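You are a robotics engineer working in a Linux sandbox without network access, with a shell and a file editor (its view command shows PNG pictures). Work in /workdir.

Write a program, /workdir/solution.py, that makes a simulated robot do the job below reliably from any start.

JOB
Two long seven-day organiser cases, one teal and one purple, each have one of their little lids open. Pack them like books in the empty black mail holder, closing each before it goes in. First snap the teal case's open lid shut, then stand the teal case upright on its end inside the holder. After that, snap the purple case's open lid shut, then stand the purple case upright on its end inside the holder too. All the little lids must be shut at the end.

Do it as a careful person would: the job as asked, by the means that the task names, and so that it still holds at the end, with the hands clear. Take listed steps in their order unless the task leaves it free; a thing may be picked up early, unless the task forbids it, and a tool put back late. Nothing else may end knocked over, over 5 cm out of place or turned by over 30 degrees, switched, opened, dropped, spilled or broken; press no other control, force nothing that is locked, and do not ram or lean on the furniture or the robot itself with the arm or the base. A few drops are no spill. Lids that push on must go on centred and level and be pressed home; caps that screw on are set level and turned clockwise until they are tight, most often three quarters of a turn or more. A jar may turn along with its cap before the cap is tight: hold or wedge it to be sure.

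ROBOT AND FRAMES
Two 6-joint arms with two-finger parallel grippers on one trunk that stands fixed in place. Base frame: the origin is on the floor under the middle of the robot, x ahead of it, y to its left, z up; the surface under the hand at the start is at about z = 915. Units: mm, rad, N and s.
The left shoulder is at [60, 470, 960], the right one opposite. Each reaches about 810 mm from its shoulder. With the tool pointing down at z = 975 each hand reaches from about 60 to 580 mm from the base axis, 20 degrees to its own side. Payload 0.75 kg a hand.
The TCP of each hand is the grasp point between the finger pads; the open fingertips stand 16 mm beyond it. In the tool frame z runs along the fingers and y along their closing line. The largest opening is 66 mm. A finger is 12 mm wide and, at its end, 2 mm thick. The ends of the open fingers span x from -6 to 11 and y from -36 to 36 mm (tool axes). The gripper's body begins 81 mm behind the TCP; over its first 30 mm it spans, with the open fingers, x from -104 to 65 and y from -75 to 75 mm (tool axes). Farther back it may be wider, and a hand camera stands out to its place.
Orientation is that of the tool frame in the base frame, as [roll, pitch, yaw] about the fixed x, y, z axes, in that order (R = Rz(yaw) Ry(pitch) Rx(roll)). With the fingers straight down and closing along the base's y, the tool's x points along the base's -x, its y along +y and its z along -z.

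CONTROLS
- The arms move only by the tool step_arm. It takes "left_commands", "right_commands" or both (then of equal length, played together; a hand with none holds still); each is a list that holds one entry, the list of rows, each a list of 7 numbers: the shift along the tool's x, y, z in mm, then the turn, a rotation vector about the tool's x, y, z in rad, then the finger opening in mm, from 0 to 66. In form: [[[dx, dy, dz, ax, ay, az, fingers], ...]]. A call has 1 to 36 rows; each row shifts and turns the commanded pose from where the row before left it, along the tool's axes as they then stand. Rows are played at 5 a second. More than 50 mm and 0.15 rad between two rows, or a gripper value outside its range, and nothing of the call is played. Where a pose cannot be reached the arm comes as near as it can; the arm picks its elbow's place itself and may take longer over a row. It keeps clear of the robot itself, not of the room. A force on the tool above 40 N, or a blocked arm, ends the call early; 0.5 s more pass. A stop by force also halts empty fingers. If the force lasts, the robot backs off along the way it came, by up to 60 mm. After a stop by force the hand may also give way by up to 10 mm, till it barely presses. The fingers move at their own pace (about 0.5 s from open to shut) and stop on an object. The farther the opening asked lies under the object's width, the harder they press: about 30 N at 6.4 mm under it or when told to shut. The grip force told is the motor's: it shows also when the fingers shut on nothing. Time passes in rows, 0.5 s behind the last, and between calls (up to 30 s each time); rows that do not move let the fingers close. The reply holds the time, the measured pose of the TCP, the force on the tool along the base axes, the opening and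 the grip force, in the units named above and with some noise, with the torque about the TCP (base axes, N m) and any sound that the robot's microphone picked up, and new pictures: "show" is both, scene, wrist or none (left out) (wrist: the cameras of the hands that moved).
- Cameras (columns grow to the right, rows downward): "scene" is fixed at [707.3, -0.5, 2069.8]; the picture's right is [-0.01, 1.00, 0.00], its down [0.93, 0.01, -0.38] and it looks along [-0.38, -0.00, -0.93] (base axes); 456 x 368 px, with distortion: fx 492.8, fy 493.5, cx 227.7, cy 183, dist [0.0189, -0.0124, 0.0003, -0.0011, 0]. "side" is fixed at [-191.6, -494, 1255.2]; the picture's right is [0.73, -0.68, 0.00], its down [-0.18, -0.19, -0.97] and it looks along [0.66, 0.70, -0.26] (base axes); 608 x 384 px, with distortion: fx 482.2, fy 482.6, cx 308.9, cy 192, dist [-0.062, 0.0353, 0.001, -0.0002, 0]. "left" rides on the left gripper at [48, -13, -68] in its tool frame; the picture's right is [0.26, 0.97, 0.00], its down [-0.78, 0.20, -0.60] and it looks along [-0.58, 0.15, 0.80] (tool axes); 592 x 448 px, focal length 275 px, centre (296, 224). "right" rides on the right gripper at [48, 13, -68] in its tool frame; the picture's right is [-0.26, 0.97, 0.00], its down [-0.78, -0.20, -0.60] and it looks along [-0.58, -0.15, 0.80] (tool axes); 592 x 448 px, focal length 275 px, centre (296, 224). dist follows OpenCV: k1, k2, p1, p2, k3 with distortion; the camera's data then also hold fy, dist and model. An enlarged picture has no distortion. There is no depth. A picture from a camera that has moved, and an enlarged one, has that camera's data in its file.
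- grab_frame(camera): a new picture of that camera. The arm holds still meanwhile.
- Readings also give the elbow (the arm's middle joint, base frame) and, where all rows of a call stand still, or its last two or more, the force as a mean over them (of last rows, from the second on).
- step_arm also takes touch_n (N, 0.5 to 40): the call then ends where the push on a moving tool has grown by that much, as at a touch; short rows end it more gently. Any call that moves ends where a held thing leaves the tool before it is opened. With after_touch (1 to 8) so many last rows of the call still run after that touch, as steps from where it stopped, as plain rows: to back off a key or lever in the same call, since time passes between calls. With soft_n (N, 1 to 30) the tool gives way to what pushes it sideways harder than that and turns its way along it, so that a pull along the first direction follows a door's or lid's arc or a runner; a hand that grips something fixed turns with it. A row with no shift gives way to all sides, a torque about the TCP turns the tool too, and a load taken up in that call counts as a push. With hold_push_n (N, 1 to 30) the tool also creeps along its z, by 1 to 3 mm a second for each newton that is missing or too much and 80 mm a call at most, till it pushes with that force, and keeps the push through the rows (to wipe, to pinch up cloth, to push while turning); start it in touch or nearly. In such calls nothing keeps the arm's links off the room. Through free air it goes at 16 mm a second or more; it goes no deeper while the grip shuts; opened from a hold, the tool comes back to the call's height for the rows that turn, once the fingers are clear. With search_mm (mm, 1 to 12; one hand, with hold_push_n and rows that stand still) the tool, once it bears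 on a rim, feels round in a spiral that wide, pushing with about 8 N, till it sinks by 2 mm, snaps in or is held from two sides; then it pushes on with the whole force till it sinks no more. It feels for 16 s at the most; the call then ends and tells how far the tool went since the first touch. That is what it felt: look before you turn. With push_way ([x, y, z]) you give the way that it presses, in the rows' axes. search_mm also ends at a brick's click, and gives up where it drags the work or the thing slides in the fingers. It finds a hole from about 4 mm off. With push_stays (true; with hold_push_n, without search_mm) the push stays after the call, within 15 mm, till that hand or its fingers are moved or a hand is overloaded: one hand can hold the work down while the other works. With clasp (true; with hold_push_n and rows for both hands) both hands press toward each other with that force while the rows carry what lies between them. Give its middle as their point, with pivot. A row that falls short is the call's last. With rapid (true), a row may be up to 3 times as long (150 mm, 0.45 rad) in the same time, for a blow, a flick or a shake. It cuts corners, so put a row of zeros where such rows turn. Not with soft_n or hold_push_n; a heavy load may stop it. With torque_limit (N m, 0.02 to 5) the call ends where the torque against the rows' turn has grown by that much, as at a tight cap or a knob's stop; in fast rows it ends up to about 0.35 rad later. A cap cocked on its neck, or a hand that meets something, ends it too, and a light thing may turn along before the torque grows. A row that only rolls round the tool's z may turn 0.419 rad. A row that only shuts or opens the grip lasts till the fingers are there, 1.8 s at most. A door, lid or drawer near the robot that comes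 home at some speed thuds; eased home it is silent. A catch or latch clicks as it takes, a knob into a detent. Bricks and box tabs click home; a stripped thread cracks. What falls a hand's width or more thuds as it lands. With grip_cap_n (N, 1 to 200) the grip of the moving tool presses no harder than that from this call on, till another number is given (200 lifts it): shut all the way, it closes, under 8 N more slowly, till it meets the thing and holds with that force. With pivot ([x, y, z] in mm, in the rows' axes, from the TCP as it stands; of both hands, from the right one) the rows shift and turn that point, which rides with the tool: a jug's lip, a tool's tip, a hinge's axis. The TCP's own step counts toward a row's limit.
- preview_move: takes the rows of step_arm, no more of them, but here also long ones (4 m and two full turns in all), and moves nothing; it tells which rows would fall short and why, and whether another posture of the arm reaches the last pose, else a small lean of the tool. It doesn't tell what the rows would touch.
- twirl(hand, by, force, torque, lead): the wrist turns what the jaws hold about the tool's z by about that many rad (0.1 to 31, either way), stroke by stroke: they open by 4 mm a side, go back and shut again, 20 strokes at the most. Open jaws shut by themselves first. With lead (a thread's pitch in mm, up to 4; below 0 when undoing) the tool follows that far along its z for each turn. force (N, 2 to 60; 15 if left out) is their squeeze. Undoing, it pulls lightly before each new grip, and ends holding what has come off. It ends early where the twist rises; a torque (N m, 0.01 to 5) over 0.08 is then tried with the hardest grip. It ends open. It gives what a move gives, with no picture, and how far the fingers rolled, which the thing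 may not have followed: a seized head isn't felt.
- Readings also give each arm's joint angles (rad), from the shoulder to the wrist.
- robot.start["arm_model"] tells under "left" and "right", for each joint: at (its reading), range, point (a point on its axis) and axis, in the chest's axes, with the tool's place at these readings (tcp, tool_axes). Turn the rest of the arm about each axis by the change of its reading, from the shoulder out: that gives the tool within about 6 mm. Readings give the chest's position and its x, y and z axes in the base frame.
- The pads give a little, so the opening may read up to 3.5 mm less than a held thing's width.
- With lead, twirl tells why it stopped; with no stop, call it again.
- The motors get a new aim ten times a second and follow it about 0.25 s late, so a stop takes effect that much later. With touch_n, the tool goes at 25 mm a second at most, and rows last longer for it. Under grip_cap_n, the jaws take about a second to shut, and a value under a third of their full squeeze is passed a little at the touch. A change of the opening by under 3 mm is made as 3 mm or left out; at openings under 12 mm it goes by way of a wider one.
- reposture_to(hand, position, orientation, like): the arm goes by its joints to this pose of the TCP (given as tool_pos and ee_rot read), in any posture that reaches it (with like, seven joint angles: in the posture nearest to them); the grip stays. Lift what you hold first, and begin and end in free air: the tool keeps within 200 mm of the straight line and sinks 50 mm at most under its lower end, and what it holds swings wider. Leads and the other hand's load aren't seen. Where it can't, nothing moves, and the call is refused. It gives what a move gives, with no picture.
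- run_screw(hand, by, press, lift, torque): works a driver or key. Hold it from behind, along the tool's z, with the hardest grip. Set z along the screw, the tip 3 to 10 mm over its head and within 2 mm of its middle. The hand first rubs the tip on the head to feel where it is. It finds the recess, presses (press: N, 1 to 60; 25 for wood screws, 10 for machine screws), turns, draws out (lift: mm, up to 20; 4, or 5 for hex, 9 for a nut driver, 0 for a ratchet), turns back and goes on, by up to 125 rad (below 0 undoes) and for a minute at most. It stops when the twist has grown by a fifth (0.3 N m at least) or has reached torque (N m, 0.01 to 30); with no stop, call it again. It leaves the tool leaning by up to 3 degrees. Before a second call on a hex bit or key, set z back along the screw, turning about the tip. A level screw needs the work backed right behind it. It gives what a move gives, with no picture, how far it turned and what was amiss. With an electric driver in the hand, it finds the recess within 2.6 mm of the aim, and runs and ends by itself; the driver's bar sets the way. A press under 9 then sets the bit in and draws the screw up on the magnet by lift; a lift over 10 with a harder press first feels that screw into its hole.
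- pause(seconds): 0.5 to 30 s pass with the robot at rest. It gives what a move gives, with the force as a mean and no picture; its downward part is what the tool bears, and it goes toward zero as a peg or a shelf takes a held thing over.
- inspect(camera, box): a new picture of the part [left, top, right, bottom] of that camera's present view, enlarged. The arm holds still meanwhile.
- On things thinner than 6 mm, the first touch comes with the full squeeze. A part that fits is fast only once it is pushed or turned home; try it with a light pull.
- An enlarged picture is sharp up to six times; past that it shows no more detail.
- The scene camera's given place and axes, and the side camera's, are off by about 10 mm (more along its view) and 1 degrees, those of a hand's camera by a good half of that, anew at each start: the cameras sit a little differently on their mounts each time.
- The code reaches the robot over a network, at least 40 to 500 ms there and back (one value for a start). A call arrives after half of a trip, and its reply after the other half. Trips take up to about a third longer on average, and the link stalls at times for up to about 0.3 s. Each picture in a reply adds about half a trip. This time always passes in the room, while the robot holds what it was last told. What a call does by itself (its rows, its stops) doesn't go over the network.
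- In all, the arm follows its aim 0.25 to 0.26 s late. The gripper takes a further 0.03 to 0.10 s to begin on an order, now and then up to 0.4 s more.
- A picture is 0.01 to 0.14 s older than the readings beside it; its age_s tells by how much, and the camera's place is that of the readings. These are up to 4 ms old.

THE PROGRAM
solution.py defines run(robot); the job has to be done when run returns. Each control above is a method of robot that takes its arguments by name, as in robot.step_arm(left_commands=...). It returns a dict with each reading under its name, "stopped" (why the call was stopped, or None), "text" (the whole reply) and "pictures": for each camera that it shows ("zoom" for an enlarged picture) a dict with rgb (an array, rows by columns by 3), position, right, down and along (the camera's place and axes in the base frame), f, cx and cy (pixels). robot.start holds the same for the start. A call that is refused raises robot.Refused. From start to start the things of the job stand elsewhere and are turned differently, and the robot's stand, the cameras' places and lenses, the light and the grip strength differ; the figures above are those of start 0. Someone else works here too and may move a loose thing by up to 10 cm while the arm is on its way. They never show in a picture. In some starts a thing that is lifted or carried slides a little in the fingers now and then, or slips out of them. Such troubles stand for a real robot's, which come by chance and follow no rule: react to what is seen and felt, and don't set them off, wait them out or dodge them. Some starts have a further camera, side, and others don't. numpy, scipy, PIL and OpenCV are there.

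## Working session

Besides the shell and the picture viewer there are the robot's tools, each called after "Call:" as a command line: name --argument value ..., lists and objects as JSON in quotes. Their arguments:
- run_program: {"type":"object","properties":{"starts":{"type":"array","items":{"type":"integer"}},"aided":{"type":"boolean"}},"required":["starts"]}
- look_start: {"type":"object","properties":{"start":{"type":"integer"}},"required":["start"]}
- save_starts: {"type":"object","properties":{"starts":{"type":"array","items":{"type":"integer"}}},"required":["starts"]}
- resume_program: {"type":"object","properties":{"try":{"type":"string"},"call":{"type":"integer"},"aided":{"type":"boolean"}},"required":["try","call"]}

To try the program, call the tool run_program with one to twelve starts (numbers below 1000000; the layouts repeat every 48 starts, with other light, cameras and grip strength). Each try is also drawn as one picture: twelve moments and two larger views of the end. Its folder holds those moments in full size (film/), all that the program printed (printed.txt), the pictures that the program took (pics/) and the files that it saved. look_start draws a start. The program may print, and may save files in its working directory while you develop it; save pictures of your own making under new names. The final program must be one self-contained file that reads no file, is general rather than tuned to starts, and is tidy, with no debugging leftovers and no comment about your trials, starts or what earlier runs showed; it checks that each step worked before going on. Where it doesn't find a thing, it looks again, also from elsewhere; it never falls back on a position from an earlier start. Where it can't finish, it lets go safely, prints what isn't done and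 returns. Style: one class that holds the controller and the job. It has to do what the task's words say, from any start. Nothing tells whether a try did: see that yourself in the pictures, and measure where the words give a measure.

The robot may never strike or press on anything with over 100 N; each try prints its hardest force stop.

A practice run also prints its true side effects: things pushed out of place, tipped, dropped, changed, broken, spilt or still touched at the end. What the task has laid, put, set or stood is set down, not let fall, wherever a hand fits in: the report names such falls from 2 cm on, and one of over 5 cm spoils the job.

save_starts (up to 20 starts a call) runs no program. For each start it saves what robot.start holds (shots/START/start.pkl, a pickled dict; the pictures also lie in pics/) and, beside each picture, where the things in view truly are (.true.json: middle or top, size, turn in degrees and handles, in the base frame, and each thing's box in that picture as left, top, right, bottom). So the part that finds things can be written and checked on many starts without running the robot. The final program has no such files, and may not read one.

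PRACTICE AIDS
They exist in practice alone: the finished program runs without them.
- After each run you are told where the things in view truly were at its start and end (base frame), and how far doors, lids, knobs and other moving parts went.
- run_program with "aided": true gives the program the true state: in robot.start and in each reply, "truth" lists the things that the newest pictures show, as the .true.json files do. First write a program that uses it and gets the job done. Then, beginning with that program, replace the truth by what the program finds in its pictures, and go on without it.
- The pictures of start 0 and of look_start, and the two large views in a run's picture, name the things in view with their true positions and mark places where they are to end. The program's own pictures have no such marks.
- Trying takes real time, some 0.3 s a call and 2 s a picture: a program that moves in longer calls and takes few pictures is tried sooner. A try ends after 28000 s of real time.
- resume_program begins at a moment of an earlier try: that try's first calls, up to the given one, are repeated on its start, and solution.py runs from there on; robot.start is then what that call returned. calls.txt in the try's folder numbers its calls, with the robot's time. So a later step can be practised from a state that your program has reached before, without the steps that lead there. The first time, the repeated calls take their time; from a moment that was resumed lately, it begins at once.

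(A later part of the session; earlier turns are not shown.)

```bash
cd /workdir; cat src/job.py
```

```text
# ---------------------------------------------------------------- the job

class Packer:
    """Drives the robot through the job. A step that doesn't go as planned raises RuntimeError."""

    def __init__(self, robot):
        self.robot, self.now = robot, robot.start
        views = {name: make_view(picture) for name, picture in robot.start["pictures"].items()}
        self.cameras = {name: views[name] for name in ("scene", "side") if name in views}
        self.belief = blank_belief()
        for name, view in self.cameras.items():
            assume(self.belief, name, view.T, (8, 8, 8, 0.7, 0.7, 0.7))
        self.arms = [Record(side=side, skew=np.eye(4), jacobian=np.zeros((6, 6)), lead=np.zeros(6), avoid=[],
                            opening=WIDE_OPEN, home=None, seen_at=None, trail=[]) for side in SHOULDER]
        for arm in self.arms:
            arm.lens = inv(self.reading(arm)) @ views[arm.side].T
            arm.fingers = [self.finger_sight(arm, views[arm.side])]
            assume(self.belief, arm.side, np.eye(4), (3, 3, 3, 1.5, 1.5, 4))
            assume(self.belief, arm.side + " lens", arm.lens, (4, 4, 5, 0.4, 0.4, 0.4))
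        self.found = []        # the things whose places are known
        self.displaced = []    # those that the last look found somewhere else
        self.lids = {name: {} for name in ("holder",) + COLOURS}      # the open lids, with their angles
        self.packed = []       # the cases that stand in the holder
        self.held = None       # the case in the fingers: its colour, the arm, the grasp and the plan
        self.corner = None     # where the holder first stood, once it has been moved
        self.slots = None      # the places along the holder for the first case, with their costs
        self.aim = None        # the pose that a hand last went for
        self.shunned = []      # such poses that led to a setback
        self.setbacks = []
        self.clicks = 0
        self.unsure = True     # whether everything has to be looked at before the next step
        self.update(robot.start)

    # ------------------------------------------------------------ where things are

    def update(self, reply):
        """Take in a reply's readings."""
        self.now = reply
        for arm in self.arms:
            before, arm.jacobian = arm.jacobian, tool_jacobian(arm.side, self.joints(arm))
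            carry_over(self.belief, arm.side, arm.jacobian - before)
        self.believe(self.belief)

    def reading(self, arm):
        R = Rotation.from_euler("xyz", self.now[arm.side + "_ee_rot"]).as_matrix()
        return pose(R, self.now[arm.side + "_tool_pos"])

    def joints(self, arm):
        return np.delete(self.now[arm.side + "_joint angles"], 2)

    def width(self, arm):
        return self.now[arm.side + "_width"]

    def hand(self, arm):
        return self.reading(arm) @ arm.skew

    def reading_for(self, arm, T):
        """What the readings will be when the real hand is at T."""
        q = joints_for(arm, T)
        change = tool_jacobian(arm.side, q) - arm.jacobian if np.isfinite(q).all() else np.zeros((6, 6))
        return T @ inv(nudge(arm.skew, change @ self.belief.offsets[arm.side + " joints"]))

    def other(self, arm):
        return self.arms[arm is self.arms[0]]

    def chain(self, name):
        if self.held and name == self.held.colour:
            return [self.reading(self.held.arm), self.held.arm.side, name, inv(self.held.grasp)]
        return ["holder", name] if name in self.packed else [name]

    def where(self, name):
        return chained(self.belief, self.chain(name))

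    def from_holder(self, colour):
        return inv(self.where("holder")) @ self.where(colour)

    def grasp(self):
        """The hand in the held case's frame."""
        return inv(self.where(self.held.colour)) @ self.hand(self.held.arm)

    def shape(self, name):
        T = self.where(name)
        return holder_solid(T) if name == "holder" else case_solid(T, self.lids[name])

    def world(self, without=None):
        """The obstacles, as planning needs them."""
        H = self.where("holder")
        room = H if self.corner is None else self.corner
        cases = [colour for colour in COLOURS if colour != without and colour in self.found]
        return Record(H=H, room=room, holder=holder_solid(H), fixed=moved(room, KEEP_OUT) + ROBOT_STAND,
                      counter=box((*COUNTER_FROM, -400), (*COUNTER_TO, 0), room), shunned=self.shunned,
                      standing=[b for colour in cases if colour in self.packed for b in self.shape(colour)],
                      lying=[b for colour in cases if colour not in self.packed for b in self.shape(colour)])

    # ------------------------------------------------------------ looking

    def believe(self, belief):
        self.belief = belief
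        for arm in self.arms:
            arm.skew = belief.pose[arm.side]

    def wide_shots(self, margin, boxes=()):
        """The fixed cameras' pictures, enlarged round the boxes and the things found, with the cameras' chains."""
        corners = np.array(list(product((-1, 1), repeat=3)))
        boxes = [*boxes] + [b for name in self.found for b in self.shape(name)]
        points = np.vstack([apply(T, corners * half) for T, half in boxes])
        shots = []
        for camera, whole in self.cameras.items():
            X = apply(inv(self.belief.pose[camera]), points)
            u, rim = project(whole, X), margin * whole.K[0, 0] / X[:, 2].mean()
            half = min(((np.ptp(u, axis=0) + 2 * rim) / whole.size).max(), 1) * whole.size / 2
            middle = np.clip((u.min(0) + u.max(0)) / 2, half, whole.size - half)
            part = np.r_[middle - half, middle + half].round().astype(int).tolist()
            view = make_view(self.robot.inspect(camera=camera, box=part)["pictures"]["zoom"])
            shots.append((view, [camera, inv(whole.T) @ view.T]))
        return shots

    def whole_shots(self):
        return [(make_view(self.robot.grab_frame(camera=camera)["pictures"][camera]), [camera])
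                for camera in self.cameras]

    def hand_shot(self, arm):
        view = make_view(self.robot.grab_frame(camera=arm.side)["pictures"][arm.side])
        return view, [self.reading(arm), arm.side, arm.side + " lens"]

    def sights(self, shots, name):
        balls = [arm_balls(arm.side, self.joints(arm), self.width(arm), arm.skew) for arm in self.arms]
        centres, radii = map(np.concatenate, zip(*balls))
        others = [b for other in self.found if other != name for b in self.shape(other)]
        sights = []
        for view, eye in shots:
            T = chained(self.belief, eye)
            screens = others + [self.world().counter] * bool(T[2, 3] < COUNTER_Z + 10)
            sights.append(Record(name=name, lids=self.lids[name], view=view, eye=eye, thing=self.chain(name),
                                 depth=depth_map(view, T, centres, radii, screens)))
        return sights

    def finger_sight(self, arm, view):
        return Record(name=arm.side + " lens", lids={}, opening=self.width(arm), view=view, eye=[arm.side + " lens"],
                      thing=[], depth=np.full(view.im.shape[:2], 1e4, np.float32))

    def calibrate(self, arm, sight):
        """Find out how a hand's camera sits on its mount, from its first sights of the open fingers."""
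        def merit(belief):      # sights against a bright background count most
            return sum(finger_contrast(one, inv(belief.pose[one.name])[None])[0] ** 2 for one in arm.fingers)

        arm.fingers.append(sight)
        best = max((refitted(self.belief, arm.fingers, T, (1.5, 1.5, 2, 0.4, 0.4, 0.4))
                    for T in lens_poses(arm.lens, arm.fingers)), key=merit)
        if arm.seen_at is None or merit(best) > 1.1 * merit(self.belief):
            loosen(best, arm.side, (3, 3, 3, 0, 0, 0))
            self.believe(best)

    def find_holder(self, shots):
        """Search for the holder, among the poses that leave the cases on the counter."""
        cases = [self.where(colour)[:, 3] for colour in COLOURS if colour in self.found]
        sights = self.sights(shots, "holder")
        T = poses_on_counter(self.belief, sights, [np.eye(4)], cases[-1] if cases else AHEAD, 450)
        astray = sum(~on_counter((inv(T) @ case)[:, :2], (0, 0, 0, 70)) for case in cases) + np.zeros(len(T))
        best = identify(self.belief, sights, best_fits(self.belief, sights, T[astray == astray.min()], 5), 30 * LEVEL)
        if best.score < 15:
            raise RuntimeError("the holder is not to be seen")
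        self.believe(best.belief)
        self.found = [name for name in self.found if name != "holder"] + ["holder"]

    def case_fits(self, sights, here):
        """The best fits of a case, last known to be 'here', among ever less likely kinds of poses."""
        def fit(T, free, spread):
            return identify(self.belief, sights, best_fits(self.belief, sights, T, 3, free), spread)

        def lying(rests):
            return poses_on_counter(self.belief, sights, rests, AHEAD, 500)

        H = self.where("holder")
        if "holder" in self.found and is_inside(inv(H) @ here):
            yield identify(self.belief, sights, [here], 3 * ANYHOW)
        yield fit(lying(RESTS[:1]), LEVEL, 30 * LEVEL)
        if "holder" in self.found:
            yield fit(H @ poses_in_holder(), ANYHOW, 6 * ANYHOW)
            yield fit(lying(RESTS[1:]), LEVEL, 10 * LEVEL + ANYHOW)
            yield fit(lying(propped_rests()), ANYHOW, 6 * ANYHOW)

    def find_case(self, colour, shots):
        """Search for a case and note whether it stands in the holder; whether it was found."""
        here, best = self.where(colour), Record(score=-15, share=0)
        self.found, self.packed = ([name for name in names if name != colour] for names in (self.found, self.packed))
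        assume(self.belief, colour, here, ANYHOW)
        for fit in self.case_fits(self.sights(shots, colour), here):
            if fit.score > best.score + 20:
                best = fit
            if best.share > 0.75:
                break
        if best.score < 5:
            return False
        self.believe(best.belief)
        self.found.append(colour)
        self.lids[colour] = {**dict.fromkeys(self.lids[colour], AJAR), **best.lids}
        if "holder" in self.found and is_packed(self.from_holder(colour)) and not self.lids[colour]:
            self.note_packed(colour)
        return True

    def note_packed(self, colour):
        assume(self.belief, colour, self.from_holder(colour), (4, 4, 2, 3, 3, 3))
        self.packed.append(colour)

    def seek(self, colour):
        """Search for a case with a hand's camera as well, over the counter and over the holder."""
        for spot in apply(self.world().room, (60, -170, 0)), apply(self.where("holder"), (0, 0, RIM)):
            plan = safest([plan_overlook(arm, self.belief.pose[arm.side + " lens"], spot, self.world())
                           for arm in self.arms])
            self.reach(plan.arm, plan.pose)
            self.look(plan.arm)
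            found = self.find_case(colour, self.whole_shots() + [self.hand_shot(plan.arm)])
            self.park(plan.arm)
            if found:
                return
        raise RuntimeError(f"{title(colour)} is not to be seen")

    def has_moved(self, name, shots):
        """Whether a thing on the counter is now better seen somewhere else; if so, it is believed to be there."""
        sights, here = self.sights(shots, name), self.where(name)
        near = poses_on_counter(self.belief, sights, [rest_of(here)], here[:2, 3], 140)
        places = best_fits(self.belief, sights, near, 2)
        fits, way = fit_at(self.belief, sights, np.array([here, places[0]])), twist(here, places[0])
        if fits[1] < fits[0] + 0.05 or np.linalg.norm(way[:2]) < 9 and abs(np.sin(way[5])) < 0.07:
            return False
        best = identify(self.belief, sights, places, 10 * LEVEL)
        if best.score < max(identify(self.belief, sights, [here], 2 * LEVEL).score, 0) + 40:
            return False
        self.believe(best.belief)
        far = size_of(twist(here, self.where(name))) > 12
        if far and name == "holder" and self.corner is None:
            self.corner = here
        return far

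    def has_slid(self, sights, belief):
        """Whether the held case is better seen somewhere else in the fingers than that belief has it."""
        if share_seen(belief, sights) > 0.7:
            return False
        colour, slip = self.held.colour, self.belief.pose[self.held.colour]
        places = [slip, *best_fits(self.belief, sights, poses_in_hand(slip), 2, ANYHOW)]
        best = identify(self.belief, sights, places, 6 * ANYHOW)
        if best.score < support(belief, sights) + 25:
            return False
        assume(self.belief, colour, best.belief.pose[colour], 2 * ANYHOW)
        return True

    def look(self, arm, wide=True):
        """Bring the belief up to date with a hand's camera and, if wide, the fixed ones; each thing's sights."""
        if arm.seen_at is None:
            self.grip(arm, WIDE_OPEN / 2)
            arm.fingers.append(self.finger_sight(arm, self.hand_shot(arm)[0]))
            self.grip(arm, WIDE_OPEN)
        close, shots = self.hand_shot(arm), self.wide_shots(70) if wide else []
        fingers = [] if self.held else [self.finger_sight(arm, close[0])]
        if fingers and arm.opening and len(arm.fingers) < 7:
            self.calibrate(arm, *fingers)
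        loose = [name for name in self.found if self.chain(name) == [name]]
        self.displaced = [name for name in loose if wide and self.has_moved(name, shots)]
        for name in loose:
            loosen(self.belief, name, LEVEL)
        way = 0 if arm.seen_at is None else min(np.linalg.norm(self.joints(arm) - arm.seen_at), 1)
        loosen(self.belief, arm.side, np.repeat([1 + 2 * way, 0.7 + way], 3))
        arm.seen_at = self.joints(arm)
        if self.held:
            loosen(self.belief, self.held.colour, (3, 1, 3, 2, 4, 2))
        seen = {name: self.sights(shots + [close], name) for name in self.found}
        sights = sum(seen.values(), [])
        belief = adjusted(self.belief, sights + fingers)
        if self.held and self.has_slid(seen[self.held.colour], belief):
            belief = adjusted(self.belief, sights)
        sound = [sight for sight in sights if share_seen(belief, [sight]) > 0.25]
        self.believe(belief if len(sound) == len(sights) else adjusted(self.belief, sound + fingers))
        return seen

    def still_holds(self, load):
        """Whether the hand's camera shows the held case still at 'load' in the tool frame."""
        arm, colour = self.held.arm, self.held.colour
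        if share_seen(self.belief, self.sights([self.hand_shot(arm)], colour)) < 0.55:
            self.look(arm)
        return size_of(twist(load, inv(self.grasp()))) < 14

    def is_seen(self, sights):
        return any(support(self.belief, [sight]) >= 10 for sight in sights)
< truncated lines 287-374 >
...m, opening):
        arm.opening = opening
        self.play(arm, np.array([self.hand(arm)] * 2))

    def press(self, arm, force, over=None):
        """Let the hand sink till it presses with that force; meanwhile it goes to, or stays, over the given pose."""
        here = self.hand(arm)
        T = here if over is None else shift(z=here[2, 3] - over[2, 3]) @ over
        self.play(arm, np.array([T] * 8), 4, hold_push_n=force, push_way=(-here[2, :3]).tolist())

    def travel(self, arm, goal):
        """Take the arm to a posture, round all obstacles; whether it got there. It halts if its load slides."""
        held = self.held if self.held and self.held.arm is arm else None
        load, world = held and inv(self.grasp()), self.world(held and held.colour)
        mover = Record(**{**vars(arm), "avoid": arm_solid(self.other(arm).side, self.joints(self.other(arm)))})
        way = plan_travel(mover, self.joints(arm), goal, load, world) if leeway(goal) > -0.02 else None
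        if way is None:
            raise RuntimeError(f"there is no clear way for the {arm.side} arm")
        for a, b in zip(way, way[1:]):
            q = joint_line(a, b, 25 if held else 32)
            for part in np.array_split(q, len(q) // (5 if held else 12) + 1):
                self.play(arm, forward(arm.side, part)[0] @ mover.skew, 40)
                arm.trail.clear()
                if held and not self.still_holds(load):
                    held.mishaps += 1
                    return False
        return True

    def reach(self, arm, T):
        """Take the hand to a pose; whether it got there."""
        self.park(self.other(arm))
        self.aim = T
        arrived = self.travel(arm, joints_for(arm, T))
        if arrived:
            self.move(arm, T, 4)
        return arrived

    def back_off(self, arm):
        """Lift shut fingers off whatever they touch; take others back the way they came out of free air."""
        trail, shut = np.array(arm.trail[::-1]), self.width(arm) < 15
        try:
            if shut:
                self.move(arm, shift(z=55) @ self.hand(arm), 15)
            if not self.held:
                self.grip(arm, WIDE_OPEN)
            if not shut:
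                self.play(arm, trail, 8)
        finally:
            arm.trail.clear()

    def park(self, arm):
        if arm.home is None:
            eyes = [self.belief.pose[camera][:3, 3] for camera in self.cameras]
            arm.home = resting_posture(arm, self.joints(arm), eyes, self.world())
        if np.abs(self.joints(arm) - arm.home).max() > 0.15:
            self.travel(arm, arm.home)

    # ------------------------------------------------------------ the steps

    def stroke(self, colour, plan):
        """Lead the shut fingers, by sight, along a stroke's path till they hover where they are to press."""
        arm = plan.arm
        self.reach(arm, self.where(colour) @ plan.path[0])
        sights = self.look(arm)[colour]
        self.confirm(sights)
        seen_close = self.is_seen(sights[-1:])
        self.grip(arm, 0)
        self.move(arm, self.where(colour) @ plan.path[0], 3)
        self.move(arm, self.where(colour) @ plan.path[1], 3)
        sights = self.look(arm, wide=False)[colour]
        if not seen_close:
            self.confirm(sights)
        self.move(arm, self.where(colour) @ plan.path[1])
        self.play(arm, self.where(colour) @ plan.path[2:], 5)
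        self.move(arm, self.where(colour) @ plan.path[-1], step=5)

    def lift_off(self, colour, plan):
        """End a stroke: lift the fingers off the case, open them and look at it; its sights."""
        arm = plan.arm
        self.move(arm, shift(z=30) @ self.hand(arm), 8)
        self.move(arm, self.where(colour) @ plan.path[0], 10)
        self.grip(arm, WIDE_OPEN)
        arm.trail.clear()
        loosen(self.belief, colour, 6 * LEVEL)
        return self.look(arm)[colour]

    def drag(self, colour, plan):
        """Draw a case along the counter with the fingertips on its lids."""
        self.stroke(colour, plan)
        start = self.where(colour)
        self.press(plan.arm, 7, start @ plan.path[-1])
        for _ in range(2):
            self.press(plan.arm, 7, shift(*plan.way) @ start @ plan.path[-1])
        assume(self.belief, colour, shift(*plan.way) @ start, 3 * LEVEL)
        self.lift_off(colour, plan)
        if size_of(twist(shift(*plan.way) @ start, self.where(colour))) > 0.6 * np.linalg.norm(plan.way):
            raise RuntimeError(f"{title(colour)} has not followed the fingers")

    def turn_up(self, colour):
        """Tip a case that lies on its side back onto its underside."""
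        plan = plan_righting(self.arms, self.where(colour), self.lids[colour], self.world(colour))
        if plan.risk > TOO_RISKY:
            raise RuntimeError(f"{title(colour)} can't be turned lids up")
        self.stroke(colour, plan)
        self.unsure = True

    def shut_lid(self, colour):
        """Sweep an open lid forward with the fingertips and press it, harder and harder, till it clicks."""
        plan = plan_closing(self.arms, self.where(colour), self.lids[colour], self.world(colour))
        if plan.risk > TOO_RISKY:
            raise RuntimeError(f"the open lid of {title(colour)} is out of reach")
        arm, lids, clicks = plan.arm, self.lids[colour], self.clicks
        lid = min(lids)
        try:
            self.stroke(colour, plan)
            lids[lid] = AJAR
            loosen(self.belief, colour, 2 * LEVEL)
            self.look(arm, wide=False)
            spot = self.where(colour) @ plan.path[-1]
            if self.clicks == clicks:
                self.move(arm, spot, 1.5, 5)
            for force in (8, 12, 16, 20, 24, 27, 30):
                if self.clicks == clicks:
                    self.press(arm, force, spot)
        finally:
            if self.clicks > clicks:
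                del lids[lid]
        sights = self.lift_off(colour, plan)
        if lid in lids and support(self.belief, with_lids(sights, {})) > support(self.belief, sights) + 20:
            del lids[lid]
        lids.update(read_lids(self.belief, sights, (20, 45, 70)))
        if lid in lids:
            raise RuntimeError(f"the lid of {title(colour)} has not snapped shut")

    def take(self, colour):
        """Pick a case up, in the grasp that suits its way into the holder."""
        world, K = self.world(colour), self.where(colour)
        later = [other for other in self.unpacked() if other != colour]
        if later and self.slots is None:
            self.slots = slot_costs(self.arms, self.where(later[0]), world)
        slots = self.slots if later else dict.fromkeys(SLOTS, 0)
        faces = range(4) if is_inside(self.from_holder(colour)) and not self.lids[colour] else [face_up(K)]
        plan = safest([Record(**vars(plan_standing(self.arms, face, K, slots, world)), face=face) for face in faces])
        if plan.risk > TOO_RISKY:
            raise RuntimeError(f"there is no safe grasp on {title(colour)}")
        arm, plan.slots, plan.start = plan.arm, slots, K
        self.reach(arm, K @ plan.grasp @ shift(z=-55))
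        self.confirm(self.look(arm)[colour])
        self.move(arm, self.where(colour) @ plan.grasp @ shift(z=-40))
        self.confirm(self.look(arm, wide=False)[colour])
        self.move(arm, self.where(colour) @ plan.grasp @ shift(z=-34), 1.5)
        self.move(arm, self.where(colour) @ plan.grasp, step=6)
        self.grip(arm, 0)
        if abs(self.width(arm) - GRIP_WIDTHS[plan.face]) > 10:
            raise RuntimeError(f"the fingers have not got {title(colour)} as planned")
        grasp = inv(self.where(colour)) @ self.hand(arm)
        grasp = grasp @ shift(y=(inv(grasp) @ plan.grasp)[1, 3])      # the fingers have centred the case
        self.held = Record(colour=colour, arm=arm, grasp=grasp, plan=plan, origin=self.hand(arm), mishaps=0)
        assume(self.belief, colour, np.eye(4), (2, 1.5, 2, 3, 3, 3))
        arm.trail = [pick_path(self.hand(arm))[-1]]
        self.move(arm, arm.trail[0], 8, 8)
        arm.trail.clear()
        self.confirm(self.look(arm)[colour])

    def steer(self, target, within):
        """Bring the held case, by sight, to the pose that target() gives."""
        arm, colour = self.held.arm, self.held.colour
        for _ in range(4):
            self.move(arm, target() @ self.grasp(), 1.5, 8)
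            self.confirm(self.look(arm)[colour])
            miss = size_of(twist(self.where(colour), target()))
            if miss < within:
                return
        if miss > 2.5 * within:
            raise RuntimeError(f"{title(colour)} doesn't follow the hand")

    def let_go(self, by_sight=True):
        """Set the held case down on what lies just under it, open the fingers and draw them back."""
        arm, colour, start = self.held.arm, self.held.colour, self.hand(self.held.arm)
        for step in range(4):
            before = self.hand(arm)[2, 3]
            self.press(arm, 2, start)
            if step and before - self.hand(arm)[2, 3] < 1.5:
                break
        T = self.where(colour)
        if by_sight and height_of(T) > FLOOR + 12:
            raise RuntimeError(f"{title(colour)} has not come down")
        self.held = None
        assume(self.belief, colour, T, (4, 4, 2, 2, 2, 3))
        arm.trail = [self.hand(arm) @ shift(z=-50)]
        self.grip(arm, WIDE_OPEN)
        self.move(arm, arm.trail[0], 10, 6)
        arm.trail.clear()

    def lay_down(self, goal):
        """Lay the held case on the counter, at the goal or as near it as its grasp allows."""
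        arm, colour, world = self.held.arm, self.held.colour, self.world(self.held.colour)
        places = lying_places(self.held.plan.face, world)
        risks = pick_table(arm, places, self.grasp()[None], world)[:, 0]
        best = (risks + (np.abs(places - goal)[:, :3] * (10, 10, 10, 0.1)).max((1, 2))).argmin()
        if risks[best] > TOO_RISKY:
            raise RuntimeError(f"there is no place to lay {title(colour)} down")
        if not self.reach(arm, shift(z=45) @ places[best] @ self.grasp()):
            return
        self.confirm(self.look(arm)[colour])
        self.steer(lambda: shift(z=14) @ places[best], 4)
        self.let_go()
        assume(self.belief, colour, places[best], 6 * LEVEL)
        self.confirm(self.look(arm)[colour])

    def put_back(self):
        """Set the held case down, by feel, where it was picked up."""
        arm, origin = self.held.arm, self.held.origin
        if self.reach(arm, pick_path(origin)[-1]):
            self.move(arm, shift(z=20) @ origin, 5, 8)
            self.let_go(by_sight=False)
            self.unsure = True

    def way_in(self):
        """The held case's path into the holder, in the holder's frame; None if its grasp allows no safe one."""
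        held, world = self.held, self.world(self.held.colour)
        risk, path = placings(held.arm, self.grasp()[None], np.sign(held.plan.path[-1][2, :1]), held.plan.slots, world)
        return inv(world.H) @ path[0] if risk[0] < held.plan.risk + 8 else None

    def stand(self, path):
        """Lower the held case along its path into the holder and leave it standing there."""
        arm, colour = self.held.arm, self.held.colour
        if not self.reach(arm, self.where("holder") @ path[0] @ self.grasp()):
            return
        seen = self.look(arm)
        self.confirm(seen[colour])
        self.confirm(seen["holder"])
        path = self.way_in()
        if path is None:
            raise RuntimeError(f"{title(colour)} can't go in as it is held")
        far = size_of(twist(self.from_holder(colour), path[0])) > 30
        if far and not self.reach(arm, self.where("holder") @ path[0] @ self.grasp()):
            return
        for k, within in ((1, 5), (2, None), (3, 5), (4, None), (5, 3)):
            if within:
                self.steer(lambda: self.where("holder") @ path[k], within)
            else:
                self.move(arm, self.where("holder") @ path[k] @ self.grasp(), 3, 8)
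        self.let_go()
        self.note_packed(colour)
        self.look(arm)
        self.unsure = True

    def advance(self, colour):
        """Take the next step with a case that is not in the fingers."""
        K, lids = self.where(colour), self.lids[colour]
        level = abs(K[2, 0]) < 0.12 and height_of(K) < 8
        plan = level and face_up(K) == 0 and plan_dragging(self.arms, K, lids, self.world(colour))
        if plan:
            self.drag(colour, plan)
        elif lids and K[2, 2] > 0.9:
            self.shut_lid(colour)
        elif lids and level and face_up(K) % 2:
            self.turn_up(colour)
        else:
            self.take(colour)

    def carry_on(self):
        """Take the next step with the held case."""
        plan = self.held.plan
        if self.held.mishaps >= MOST_MISHAPS:
            return self.put_back()
        path = None if plan.path is None or self.lids[self.held.colour] else self.way_in()
        if path is None:
            self.lay_down(plan.start if plan.goal is None else plan.goal)
        else:
            self.stand(path)

    def attempt(self, step):
        """Take stock if need be, then take a step; whether all went well."""
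        self.aim = None
        try:
            if self.unsure:
                for arm in self.arms:
                    if arm.trail:
                        self.back_off(arm)
                if not self.held:
                    self.survey()
                self.unsure = False
            step()
            return True
        except (RuntimeError, self.robot.Refused) as trouble:
            print("setback:", trouble)
            self.setbacks.append(str(trouble))
            self.shunned += [self.aim] * (self.aim is not None)
            self.unsure = True
            if self.held:
                self.held.mishaps += 3
            return False

    def unpacked(self):
        return [colour for colour in COLOURS if colour not in self.packed]

    def go_on(self):
        if self.held:
            self.carry_on()
        elif self.unpacked():
            self.advance(self.unpacked()[0])

    def withdraw(self):
        for _ in range(4):
            if self.held:
                self.put_back()
        for arm in self.arms:
            self.park(arm)

    def run(self):
        for _ in range(MOST_STEPS):
            self.attempt(self.go_on)
            stuck = len(self.setbacks) > MOST_SETBACKS or self.setbacks[-5:] == self.setbacks[-1:] * 5 != []
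            if stuck or not (self.unsure or self.unpacked()):
                break
        for _ in range(3):
            if not self.unpacked() or self.attempt(self.withdraw):
                break
        for colour in self.unpacked():
            if self.lids[colour]:
                print(f"not done: a lid of {title(colour)} is open")
            print(f"not done: {title(colour)} doesn't stand in the holder")


def run(robot):
    Packer(robot).run()
```

```bash
cd /workdir; sed -n 284,378p src/job.py
```

```text
    def is_seen(self, sights):
        return any(support(self.belief, [sight]) >= 10 for sight in sights)

    def confirm(self, sights):
        """Make sure that the last look saw a thing where it is believed to be, and found nothing moved."""
        if self.displaced:
            self.aim = None
            raise RuntimeError(f"{title(self.displaced[0])} has been moved")
        if not self.is_seen(sights):
            raise RuntimeError(f"{title(sights[0].name)} is not seen where it should be")

    def first_look(self):
        """Find the things roughly, before an arm moves far; if the holder is hidden, draw the hands back a little."""
        shots = self.whole_shots()
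        for colour in COLOURS:
            self.find_case(colour, shots)
        try:
            self.find_holder(self.wide_shots(300) if self.found else shots)
        except RuntimeError:
            for arm in self.arms:
                self.play(arm, np.array([shift(-30, 0, 20) @ self.hand(arm)]), 6)
                arm.trail.clear()
            raise

    def survey(self):
        """Move both arms out of the way and find everything afresh."""
        if "holder" not in self.found:
            self.first_look()
        for arm in self.arms:
            self.park(arm)
        shots = self.wide_shots(50, [box(*WORK_AREA, self.world().room)])
        if self.arms[0].avoid:
            self.has_moved("holder", shots)
        else:
            self.find_holder(shots)
        for arm in self.arms:
            arm.avoid = arm_solid(self.other(arm).side, self.other(arm).home)
        for colour in [colour for colour in COLOURS if not self.find_case(colour, shots)]:
            self.seek(colour)

    # ------------------------------------------------------------ moving

    def waypoints(self, arm, poses):
        """The commands that take the hand through the poses: a joint that turns back gets a lead on its friction."""
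        q, start = inverse(arm.side, self.reading(arm)), arm.lead
        for T in poses:
            goal = inverse(arm.side, T)
            if np.isfinite(goal - q).all():
                most, before = slack(arm.side, goal), arm.lead
                arm.lead = np.clip(before + 6 * (goal - q), -most, most)
                if np.abs(arm.lead - before).max() > 0.005:
                    yield forward(arm.side, q + arm.lead - start)[0]
                T = forward(arm.side, goal + arm.lead - start)[0]
            yield T
            q = goal

    def play(self, arm, poses, step=12, **options):
        """Move the hand through the given poses, at most 'step' mm a row."""
        here, rows, goals = self.reading(arm), [], [self.reading_for(arm, T) for T in poses]
        for goal in goals if options else self.waypoints(arm, goals):
            d = twist(here, goal)
            count = int(max(np.linalg.norm(d[:3]), 280 * np.linalg.norm(d[3:])) / step) + 1
            for T in nudge(here, d * np.arange(1, count + 1)[:, None] / count):
                rows.append([*twist(np.eye(4), inv(here) @ T).tolist(), float(arm.opening)])
                here = T
        arm.trail.append(self.hand(arm))
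        for first in range(0, len(rows), 36):
            self.update(self.robot.step_arm(**{arm.side + "_commands": [rows[first:first + 36]]}, **options))
            self.clicks += "heard" in self.now and "click" in str(self.now["heard"])
            if options or self.now["stopped"]:
                arm.lead = slack(arm.side, self.joints(arm)) * (0, 1, 0, 0, 0, 0)
            if self.held and self.width(self.held.arm) < 15:
                colour, self.held, self.aim = self.held.colour, None, None
                self.found.remove(colour)
                raise RuntimeError(f"{title(colour)} has slipped out of the fingers")
            if self.now["stopped"]:
                raise RuntimeError(f"the {arm.side} arm has met something")
            if "out of reach" in self.now["text"] and size_of(twist(self.hand(arm), poses[-1])) > 20:
                raise RuntimeError(f"the {arm.side} arm fell short")

    def move(self, arm, T, within=2.0, step=12):
        """Move the hand straight to T, and make up for what the soft joints fall short."""
        clicks = self.clicks
        for attempt in range(8):
            self.play(arm, np.array([T, T]), step)
            if size_of(twist(self.hand(arm), T)) < within + max(attempt - 2, 0) or self.clicks > clicks:
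                return
        raise RuntimeError(f"the {arm.side} hand is held up")

    def grip(self, arm, opening):
        arm.opening = opening
        self.play(arm, np.array([self.hand(arm)] * 2))

    def press(self, arm, force, over=None):
```

```bash
cd /workdir; for s in 301 302 305 306 308 314 315 325 326 327; do echo "== $s"; cat runs/016_start$s/printed.txt | cut -c1-200 | head -20; wc -l runs/016_start$s/calls.txt; done; cat dev/trace.py | head -80
```

```text
== 301
setback: the teal case has slipped out of the fingers
255 runs/016_start301/calls.txt
== 302
287 runs/016_start302/calls.txt
== 305
setback: the purple case is not seen where it should be
485 runs/016_start305/calls.txt
== 306
setback: the right arm fell short
228 runs/016_start306/calls.txt
== 308
setback: the holder has been moved
224 runs/016_start308/calls.txt
== 314
412 runs/016_start314/calls.txt
== 315
244 runs/016_start315/calls.txt
== 325
setback: the right arm has met something
237 runs/016_start325/calls.txt
== 326
setback: the right arm has met something
256 runs/016_start326/calls.txt
== 327
222 runs/016_start327/calls.txt


# ======== dev only: tracing
import pickle,time,functools,traceback,os
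np.set_printoptions(suppress=True,linewidth=200,precision=1)
DAYS=['sunday','monday','tuesday','wednesday','thursday','friday','saturday']
def true_case(T,name):
    A,B=[],[]
    for t in T:
        w=t['name'].split()
        if w[-1]=='lid' and w[-2] in DAYS and (w[0]=='spare')==(name=='purple'):
            F=lid_frame(DAYS.index(w[-2]),np.radians(t['now']))
            A+=[F[:3,3],apply(F,(0,-49.3,6.5)),F[:3,3]+(100,0,0)]; p=np.array(t['pivot'])
            B+=[p,t['handles'][0],p-100*np.array(t['axis'])]
    if not A: return None
    A,B=np.array(A),np.array(B,float); R=Rotation.align_vectors(B-B.mean(0),A-A.mean(0))[0].as_matrix()
    return pose(R,B.mean(0)-R@A.mean(0))
def true_pose(T,name):
    if name!='holder': return true_case(T,name)
    for t in T:
        if t['name']=='mail holder': return pose(turn(2,np.radians(t['yaw'])),(*t.get('centre',t.get('top'))[:2],915))
def f6(d): return '('+' '.join(f'{x:.0f}' for x in d[:3])+'|'+' '.join(f'{x:.1f}' for x in np.degrees(d[3:]))+')'
class Rec:
    def __init__(s,robot): s.r=robot; s.start=robot.start; s.Refused=robot.Refused; s.log=[]; s.truth={}; s.n=0; s.times={}
    def __getattr__(s,name):
        def call(**kw):
            t0=time.time(); r=getattr(s.r,name)(**kw); k=name+':'+kw.get('camera',''); c=s.times.setdefault(k,[0,0]); c[0]+=1; c[1]+=time.time()-t0; s.n+=1; s.log.append((name,kw,r))
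            if name=='step_arm': s.truth={}
            for n in('holder',)+COLOURS:
                T=true_pose(r.get('truth') or [],n)
                if T is not None: s.truth[n]=T
            ex=[k for k in r if 'heard' in k or 'reach' in k or 'fell' in k]
            if ex or r.get('stopped'): out('     !',s.n,ex,r.get('stopped'))
            return r
        return call
LINES=[]
def out(*a): LINES.append(' '.join(map(str,a)))
def traced(name,post=None,pre=None):
    f=getattr(Packer,name)
    def g(self,*a,**k):
        if pre: pre(self,*a,**k)
        r=f(self,*a,**k)
        if post: post(self,r,*a,**k)
        return r
    setattr(Packer,name,g)
def errs(self):
    tr=self.robot.truth; txt=''
    for n in self.found:
        if n in tr: txt+=f" e{n[0]}{f6(twist(tr[n],self.where(n)))}"
    return txt
def after_look(self,r,arm=None,wide=True):
    txt=f"   look #{self.robot.n}"
    for n,S in r.items(): txt+=f" {n[0]}:"+','.join('%d/%d'%tuple(agreement(s,relation(self.belief,s)[0])) for s in S)
    if arm: txt+=' skew'+f6(twist(np.eye(4),arm.skew))
    if self.held: txt+=' slip'+f6(twist(np.eye(4),self.belief.pose[self.held.colour]))+f' w{self.width(arm or self.held.arm)}'
    out(txt+errs(self))
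    if DRAW: DRAW(self,r)
DRAW=None
traced('look',after_look)
def _found(s,r,n,sh):
    S=s.sights(sh,n) if sh and r is not False else []
    out(f'  found {n} #{s.robot.n}',r,f6(twist(np.eye(4),s.where(n))),s.lids[n] and {i:round(a/DEG) for i,a in s.lids[n].items()},'PACKED'*(n in s.packed),','.join('%d/%d'%tuple(agreement(x,relation(s.belief,x)[0])) for x in S),errs(s))
traced('find_case',_found); traced('find_holder',lambda s,r,sh: _found(s,r,'holder',sh))
traced('calibrate',lambda s,r,a,x: out(f'   lens #{s.robot.n}',twist(a.lens,s.belief.pose[a.side+' lens'])[:3],[int(100*share_seen(s.belief,[f])) for f in a.fingers]))
traced('has_slid',lambda s,r,*a: r and out('   SLID #%d'%s.robot.n))
traced('move',lambda s,r,a,T,*x,**k: size_of(twist(s.hand(a),T))>4 and out(f'   move #{s.robot.n} miss',f6(twist(T,s.hand(a)))))
def _pp(s,a,f,o=None): s._z=s.hand(a)
traced('press',lambda s,r,a,f,o=None: out(f'   press {f} #{s.robot.n}',f6(twist(s._z,s.hand(a))),s.now[a.side+'_ft_force']),_pp)
for _n in('survey','seek','drag','shut_lid','take','lay_down','put_back','turn_up','stand','let_go','back_off','park'):
    if hasattr(Packer,_n) and _n!='park': traced(_n,pre=lambda s,*a,_n=_n,**k: out(f"{_n} {a[0] if a and isinstance(a[0],str) else ''} #{s.robot.n} t={s.now['clock']:.0f}"))
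def traced_plan(name,show):
    f=globals()[name]
    def g(*a,**k):
        t=time.time(); p=f(*a,**k); out(f'  {name} {time.time()-t:.0f}s',show(p,*a)); return p
    globals()[name]=g
def h3(K,H): K=inv(H)@K; return f"({K[0,3]:.0f},{K[1,3]:.0f},{np.degrees(np.arctan2(K[1,0],K[0,0])):.0f})"
def show_standing(p,arms,face,K,slots,w):
    if not np.isfinite(p.risk): return 'none'
    t=f"{p.arm.side} risk {p.risk:.1f} pick {pick_table(p.arm,K[None],p.grasp[None],w)[0,0]:.1f} face {face} from {h3(K,w.room)} grasp {p.grasp[:3,3]} z{p.grasp[:3,2]} x{p.grasp[:3,0]}"
    if p.goal is not None: return t+' goal '+h3(p.goal,w.room)
```

```bash
cd /workdir; for s in 325 326; do echo "== $s"; grep -n -B8 -A12 "met some\|force" runs/016_start$s/trace.txt | cut -c1-220 | head -60; done
```

```text
== 325
19-shut_lid teal #40 t=111
20-  stroke 0s right risk 0.9 z[ 0.5  0.  -0.9] x[ 0.4 -0.9  0.2] at [ -6.1 -16.3  52.3] 
21-   lens #45 [ 0.5 -2.   2.5] [95, 4, 15, 45, 50]
22-   look #45 h:96/142,126/165,136/174 t:152/187,185/251,88/93 p:214/251,136/342,0/0 skew(3 -1 1|-0.8 -1.3 2.3) eh(5 3 0|0.3 -0.0 0.0) et(4 2 -0|0.5 0.0 -0.1) ep(4 2 -1|-0.8 0.0 0.0)
23-   look #49 h:49/59 t:75/80 p:0/0 skew(3 -1 1|-1.1 -1.1 2.4) eh(5 3 0|0.2 -0.0 0.0) et(4 2 -0|0.5 0.0 -0.2) ep(4 2 -1|-0.8 0.0 0.0)
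24-   look #54 h:19/20 t:179/205 p:11/21 skew(2 -2 1|-1.2 -0.3 2.6) eh(4 3 0|0.2 -0.0 0.1) et(5 3 -0|0.4 0.0 -0.2) ep(4 2 -1|-0.8 0.0 0.0)
25-   press 8 #59 (4 2 -5|2.0 -1.7 -0.4) [5.1, 12.4, 12.5]
26-   press 12 #60 (-0 -1 -1|-0.2 -0.1 0.8) [0.7, 1.2, 15.2]
27:     ! 61 ['heard'] stopped in row 9 (right hand): the force on the tool passed its limit at 40 N (the readings are from after the stop); the commanded pose is now the measured one
28:PRINT setback: the right arm has met something
29-back_off  #61 t=159
30-survey  #63 t=164
31-  found teal #67 True (351 -33 914|-0.0 -0.1 3.1) {}  298/331,165/223  eh(4 3 0|0.2 -0.0 0.1) ep(4 2 -1|-0.9 0.1 0.0) et(4 4 -1|0.6 -0.0 -0.3)
32-  found purple #67 True (403 -127 915|-0.2 -0.1 -179.7) {5: 70}  227/256,144/340  eh(3 4 0|0.2 -0.0 0.1) et(4 4 -1|0.6 -0.0 -0.3) ep(3 3 -1|-0.8 0.2 0.3)
33-take teal #67 t=169
34-  slots 7s [ 0.2  1.8 10.6  0.8  0. ]
35-  plan_standing 2s right risk 1.0 pick 0.2 face 0 from (-28,-155,3) grasp [-104.9   -4.    24.9] z[-0.3  0.  -1. ] x[ 1.   0.  -0.3] slot [62.  19.5] facing 90 tilt 15
36-      q3=0.79@0 m0.34 cW=13@5
37-   lens #73 [ 0.6 -2.2  2.3] [95, 4, 15, 45, 51, 85]
38-   look #73 h:131/167,112/155,8/8 t:109/199,142/192,96/115 p:176/204,139/341,14/15 skew(3 -2 -4|0.8 -1.5 1.9) eh(3 2 0|0.3 -0.0 0.3) et(3 2 -1|0.6 -0.0 -0.4) ep(3 2 -1|-0.8 0.1 0.3)
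39-   lens #76 [ 0.6 -2.3  2.4] [95, 4, 15, 45, 50, 85, 83]
40-   look #76 h:0/0 t:95/117 p:0/0 skew(3 -3 -4|0.7 -1.6 1.9) eh(3 2 0|0.3 -0.0 0.3) et(3 2 -1|0.6 -0.0 -0.4) ep(3 2 -1|-0.8 0.1 0.3)
== 326
60-shut_lid purple #162 t=292
61-  stroke 0s right risk 0.4 z[ 0.3 -0.2 -0.9] x[-0.8  0.4 -0.3] at [ 70.4 -13.1  55. ] 
62-   look #169 h:72/133,169/187,0/0 t:11/19,178/199,0/0 p:155/168,193/226,140/153 skew(-4 5 -2|-0.7 -1.0 -3.3) eh(6 -1 0|0.1 0.1 0.5) et(5 -1 1|-0.1 -0.0 0.3) ep(7 -2 -0|0.6 -0.2 -0.0)
63-   look #173 h:0/0 t:0/0 p:90/99 skew(-3 5 -2|-0.6 -1.2 -3.5) eh(6 -1 0|0.1 0.1 0.5) et(5 -1 1|-0.1 -0.1 0.3) ep(7 -2 -0|0.6 -0.2 -0.0)
64-   look #177 h:0/0 t:0/0 p:123/160 skew(-4 6 -2|-0.9 -0.8 -3.6) eh(6 -1 0|0.1 0.1 0.4) et(5 -1 1|-0.1 -0.1 0.3) ep(7 -1 -0|0.6 -0.2 0.4)
65-   press 8 #179 (2 3 -4|0.4 -1.2 0.3) [-2.4, 0.3, 11.0]
66-   press 12 #180 (0 -0 -0|0.2 -0.0 0.0) [6.8, 6.7, 17.0]
67-   press 16 #181 (-1 -1 -0|0.2 0.2 -0.1) [13.1, 10.6, 22.7]
68:     ! 182 ['heard'] stopped in row 6 (right hand): the force on the tool passed its limit at 40 N (the readings are from after the stop); the commanded pose is now the measured one
69:PRINT setback: the right arm has met something
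70-back_off  #182 t=336
71-survey  #184 t=341
72-  found teal #189 True (434 39 1039|63.2 -72.9 62.9) {} PACKED 30/35,184/200  eh(7 -1 0|0.1 0.1 0.4) ep(8 3 -0|0.5 -0.2 0.5) et(4 -1 1|-0.0 0.1 0.7)
73-  found purple #189 True (401 -225 915|-0.1 0.1 -18.4) {}  325/342,173/215  eh(7 -1 0|0.1 0.1 0.4) et(4 -1 1|-0.0 0.1 0.7) ep(7 -1 -0|0.6 -0.1 0.1)
74-take purple #189 t=348
75-  plan_standing 2s right risk 0.5 pick 0.2 face 0 from (18,-244,-19) grasp [-36.6  -4.   23. ] z[ 0.5  0.  -0.9] x[0.9 0.  0.5] slot [-27.7  15.1] facing 80 tilt 0
76-      q5=0.58@6 m0.43
77-   look #195 h:80/132,161/187,0/0 t:13/19,186/200,0/0 p:228/239,166/194,156/183 skew(6 -2 0|0.4 0.6 -3.6) eh(7 -1 0|0.1 0.1 0.4) et(4 -1 1|-0.0 0.3 0.9) ep(7 -2 -0|0.5 -0.1 -0.0)
78-   look #197 h:0/0 t:0/0 p:155/184 skew(6 -2 0|0.3 0.5 -3.6) eh(7 -1 0|0.1 0.1 0.4) et(4 -1 1|-0.0 0.3 0.9) ep(7 -2 -0|0.5 -0.1 0.0)
79-   move #201 miss (-1 -3 -5|-0.5 0.2 -0.3)
80-   look #204 h:73/130,179/205,0/0 t:13/19,147/159,0/0 p:181/200,76/113,141/179 skew(6 -3 -1|0.3 0.9 -3.7) slip(-0 1 2|-4.3 -0.5 -1.7) w49.0 eh(7 -1 0|0.1 0.1 0.4) et(4 -1 1|-0.1 0.4 0.9) ep(7 -2 -0|0.1 -0.3 -0.2)
81-stand  #204 t=375
```

```bash
cd /workdir; for s in 302 306; do echo "== $s"; grep -v "look #\|lens #\|press \|move #" runs/016_start$s/trace.txt | cut -c1-200 | head -70; done
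```

```text
== 302
survey  #0 t=0
  found teal #2 True (488 -109 915|-0.1 -0.0 14.8) {3: 70}  301/355,230/263  et(13 -0 -0|0.5 0.2 0.3)
  found purple #2 True (375 -228 915|-0.2 0.1 168.9) {5: 70}  242/303,258/311  et(10 -3 -0|0.5 0.3 0.2) ep(9 -4 -0|-0.7 -0.0 -0.1)
  found holder #4 None (386 16 915|-0.0 0.1 -0.3) {}  208/290,245/255  et(12 -4 0|0.5 0.3 0.2) ep(11 -5 -0|-0.7 -0.1 -0.1) eh(11 -4 0|-0.0 0.1 -0.3)
  found holder #11 None (386 15 915|0.1 -0.1 -0.1) {}  145/213,156/165  et(12 -5 -0|0.4 0.0 0.2) ep(11 -6 -0|-0.7 -0.1 -0.0) eh(11 -5 -0|0.1 -0.1 -0.1)
  found teal #11 True (485 -114 915|0.0 -0.2 14.2) {3: 70}  261/355,214/240  ep(9 -6 -0|-0.7 -0.1 -0.0) eh(9 -5 -0|0.1 -0.0 -0.0) et(10 -5 0|0.5 -0.2 -0.3)
  found purple #11 True (374 -230 916|-0.3 0.1 168.9) {5: 70}  273/299,279/297  eh(8 -4 -0|0.1 0.0 0.1) et(9 -4 -0|0.5 -0.2 -0.3) ep(8 -6 0|-0.8 -0.1 -0.0)
FAULT 14 lean
shut_lid teal #11 t=21
  stroke 0s right risk 1.2 z[ 0.5  0.  -0.9] x[0. 1. 0.] at [ -7.  -18.   51.8] 
     ! 39 ['heard'] None
take teal #46 t=79
  slots 6s [ 0.   0.3 10.7  1.   0.1]
  plan_standing 2s right risk 0.9 pick 0.3 face 0 from (101,-136,15) grasp [-36.9  -4.   23.4] z[ 0.3  0.  -1. ] x[1.  0.  0.3] slot [-31.   19.5] facing 90 tilt 0
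      q5=0.73@6 m0.58 cW=17@1
stand  #67 t=123
INJECT lean 103
let_go  #104 t=171
survey  #111 t=181
  found teal #118 True (397 8 1032|66.6 108.2 -85.9) {}  92/98,116/131  eh(6 -6 0|0.1 -0.0 -0.0) ep(5 -8 -0|-1.0 -0.1 -0.2) et(5 -6 1|-1.6 1.0 -1.2)
  found purple #118 True (370 -232 915|-0.2 0.0 168.8) {5: 70}  266/299,268/300  eh(5 -6 0|0.1 0.0 -0.0) et(5 -6 1|-1.6 1.0 -1.2) ep(4 -8 -0|-0.7 -0.0 -0.2)
take teal #118 t=198
  plan_standing 2s right risk 0.7 pick 0.1 face 0 from (16,-6,149) grasp [-70.6  -4.   23. ] z[ 0.5  0.  -0.9] x[0.9 0.  0.5] slot [-31.   19.5] facing 90 tilt 0
      q3=0.86@0 m0.41 cW=17@0
  plan_standing 3s right risk 6.2 pick 4.9 face 1 from (16,-6,149) grasp [-104.9   -2.9   17. ] z[-0.3  1.  -0. ] x[ 1.   0.3 -0. ] slot [-81.5   4. ] facing -180 tilt -0
      q5=0.80@0 m0.65 fH=16@5 cW=11@0
  plan_standing 4s left risk 93.8 pick 89.5 face 2 from (16,-6,149) grasp [-70.9   0.    0.6] z[-0.3  0.   1. ] x[1.  0.  0.3] slot [-81.7 -11.8] facing -160 tilt -0
      q3=0.70@0 m0.25 fH=7@3 cW=5@2
  plan_standing 4s none
stand  #138 t=250
let_go  #173 t=283
survey  #181 t=296
  found teal #187 True (348 37 1038|68.4 69.5 -68.9) {} PACKED 90/111,87/92  eh(4 -5 0|0.2 0.0 -0.0) ep(3 -6 -0|-0.9 -0.1 -0.1) et(5 -4 0|-0.3 0.1 -2.1)
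  found purple #187 True (369 -230 915|-0.2 -0.0 168.7) {5: 70}  280/299,273/300  eh(4 -5 0|0.2 0.1 -0.1) et(5 -4 0|-0.3 0.1 -2.1) ep(3 -6 -0|-0.7 -0.0 -0.2)
shut_lid purple #187 t=306
  stroke 0s right risk 0.0 z[ 0.  0. -1.] x[-1.  0.  0.] at [ 71. -15.  53.] 
     ! 204 ['heard'] None
take purple #211 t=346
  plan_standing 2s right risk 0.7 pick 0.2 face 0 from (-10,-245,169) grasp [65. -4. 24.] z[ 0.  0. -1.] x[1. 0. 0.] slot [54.  19.5] facing 90 tilt 0
      q3=1.09@0 m0.64 cW=13@2
stand  #227 t=374
let_go  #270 t=420
survey  #279 t=436
  found teal #287 True (348 38 1039|68.0 69.4 -69.0) {} PACKED 94/111,101/108  eh(4 -4 0|0.2 0.0 -0.0) ep(4 -5 1|-0.5 -0.0 1.4) et(4 -4 1|-0.6 0.2 -1.9)
  found purple #287 True (429 38 1039|68.8 -68.6 69.1) {} PACKED 105/130,175/175  eh(4 -4 0|0.2 0.0 -0.0) et(4 -4 1|-0.6 0.2 -1.9) ep(3 -5 1|-0.7 0.4 1.5)
end #287 real 1429s {'grab_frame:scene': (1, 1.0), 'grab_frame:side': (1, 0.9), 'inspect:scene': (30, 1.4), 'inspect:side': (30, 1.2), 'step_arm:': (173, 6.7), 'grab_frame:right': (52, 1.0)}
== 306
survey  #0 t=0
  found teal #2 True (394 -157 915|0.2 -0.0 7.2) {3: 70}  245/308,225/296  et(13 -0 0|1.0 0.1 0.2)
  found purple #2 True (391 -275 915|0.1 0.1 178.1) {5: 70}  182/256,189/316  et(9 -2 0|1.0 0.1 0.2) ep(11 -2 -1|-0.5 0.1 0.1)
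  found holder #4 None (385 -33 915|0.1 -0.0 -0.2) {}  204/256,205/254  et(11 -3 0|1.0 0.1 0.2) ep(13 -4 -1|-0.5 0.0 0.1) eh(10 -3 0|0.1 -0.0 -0.2)
  found holder #11 None (384 -34 915|-0.0 -0.1 0.5) {}  189/238,129/153  et(11 -4 0|0.9 0.0 0.2) ep(12 -5 -1|-0.4 0.0 0.1) eh(9 -4 0|-0.0 -0.1 0.5)
  found teal #11 True (391 -160 915|0.0 0.0 7.4) {3: 70}  284/302,100/114  ep(12 -5 -1|-0.4 0.0 0.1) eh(9 -5 0|-0.0 -0.0 0.5) et(10 -4 -0|0.8 0.1 0.3)
  found purple #11 True (391 -277 915|-0.2 -0.2 178.2) {5: 70}  216/249,240/274  eh(8 -4 0|0.0 -0.0 0.5) et(9 -3 -0|0.8 0.2 0.3) ep(10 -4 0|-0.2 -0.1 0.1)
FAULT 18 side3
INJECT side3 11
     ! 30 ['right hand out of reach, approached as far as the arm can'] None
PRINT setback: the right arm fell short
back_off  #30 t=57
survey  #33 t=70
  found teal #39 True (390 -168 915|-0.0 -0.2 1.9) {3: 70}  271/300,80/104  eh(5 -2 1|0.0 0.0 0.4) ep(13 1 0|-0.6 -0.1 -0.3) et(7 -2 0|0.5 -0.2 0.2)
  found purple #39 True (382 -280 915|-0.1 0.1 178.7) {5: 70}  205/250,218/271  eh(5 -2 0|0.0 0.0 0.4) et(6 -2 0|0.5 -0.2 0.1) ep(7 -3 0|-0.8 -0.1 0.2)
shut_lid teal #39 t=78
  stroke 0s right risk 0.4 z[ 0.  0. -1.] x[1. 0. 0.] at [ -3. -15.  53.] 
     ! 59 ['heard'] None
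take teal #65 t=121
  slots 7s [ 0.   0.3 10.7  1.   0.1]
  plan_standing 2s right risk 1.0 pick 0.3 face 0 from (9,-137,1) grasp [-99.4  -4.   26. ] z[ 0.5  0.  -0.9] x[-0.9  0.  -0.5] slot [-31.   19.5] facing 90 tilt 0
      q3=1.04@0 m0.59 cW=18@0
stand  #85 t=162
let_go  #123 t=195
survey  #130 t=206
  found teal #136 True (342 -7 1039|68.1 69.4 -69.4) {} PACKED 66/111,118/141  eh(1 1 0|0.1 0.1 0.4) ep(2 -1 0|-0.8 -0.2 0.3) et(2 2 1|-0.7 0.3 -1.3)
  found purple #136 True (378 -278 915|-0.2 0.1 178.8) {5: 70}  195/249,232/276  eh(1 1 0|0.1 0.1 0.4) et(2 2 1|-0.7 0.3 -1.3) ep(3 -1 -0|-0.8 -0.1 0.3)
shut_lid purple #136 t=217
  stroke 0s right risk 0.1 z[-0.3  0.  -1. ] x[-1.   0.   0.3] at [ 69.9 -15.   53.1] 
     ! 154 ['heard'] None
take purple #161 t=262
  plan_standing 2s right risk 0.7 pick 0.2 face 0 from (2,-247,178) grasp [65. -4. 24.] z[ 0.  0. -1.] x[1. 0. 0.] slot [54.  19.5] facing 90 tilt 0
      q5=0.97@0 m0.82 cW=13@4
stand  #176 t=286
let_go  #213 t=320
survey  #220 t=330
  found teal #228 True (342 -6 1038|68.4 69.3 -69.5) {} PACKED 71/111,127/143  eh(-0 1 0|0.2 0.1 0.4) ep(0 2 0|-0.6 0.2 1.2) et(1 2 0|-0.6 0.3 -1.5)
  found purple #228 True (428 -7 1038|69.6 -67.6 70.0) {} PACKED 132/159,162/180  eh(-0 2 0|0.2 0.1 0.4) et(1 3 0|-0.6 0.3 -1.5) ep(0 2 0|-1.0 0.6 1.6)
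end #228 real 1061s {'grab_frame:scene': (1, 1.0), 'grab_frame:side': (1, 1.5), 'inspect:scene': (24, 1.2), 'inspect:side': (24, 1.0), 'step_arm:': (136, 6.3), 'grab_frame:right': (42, 1.0)}
```

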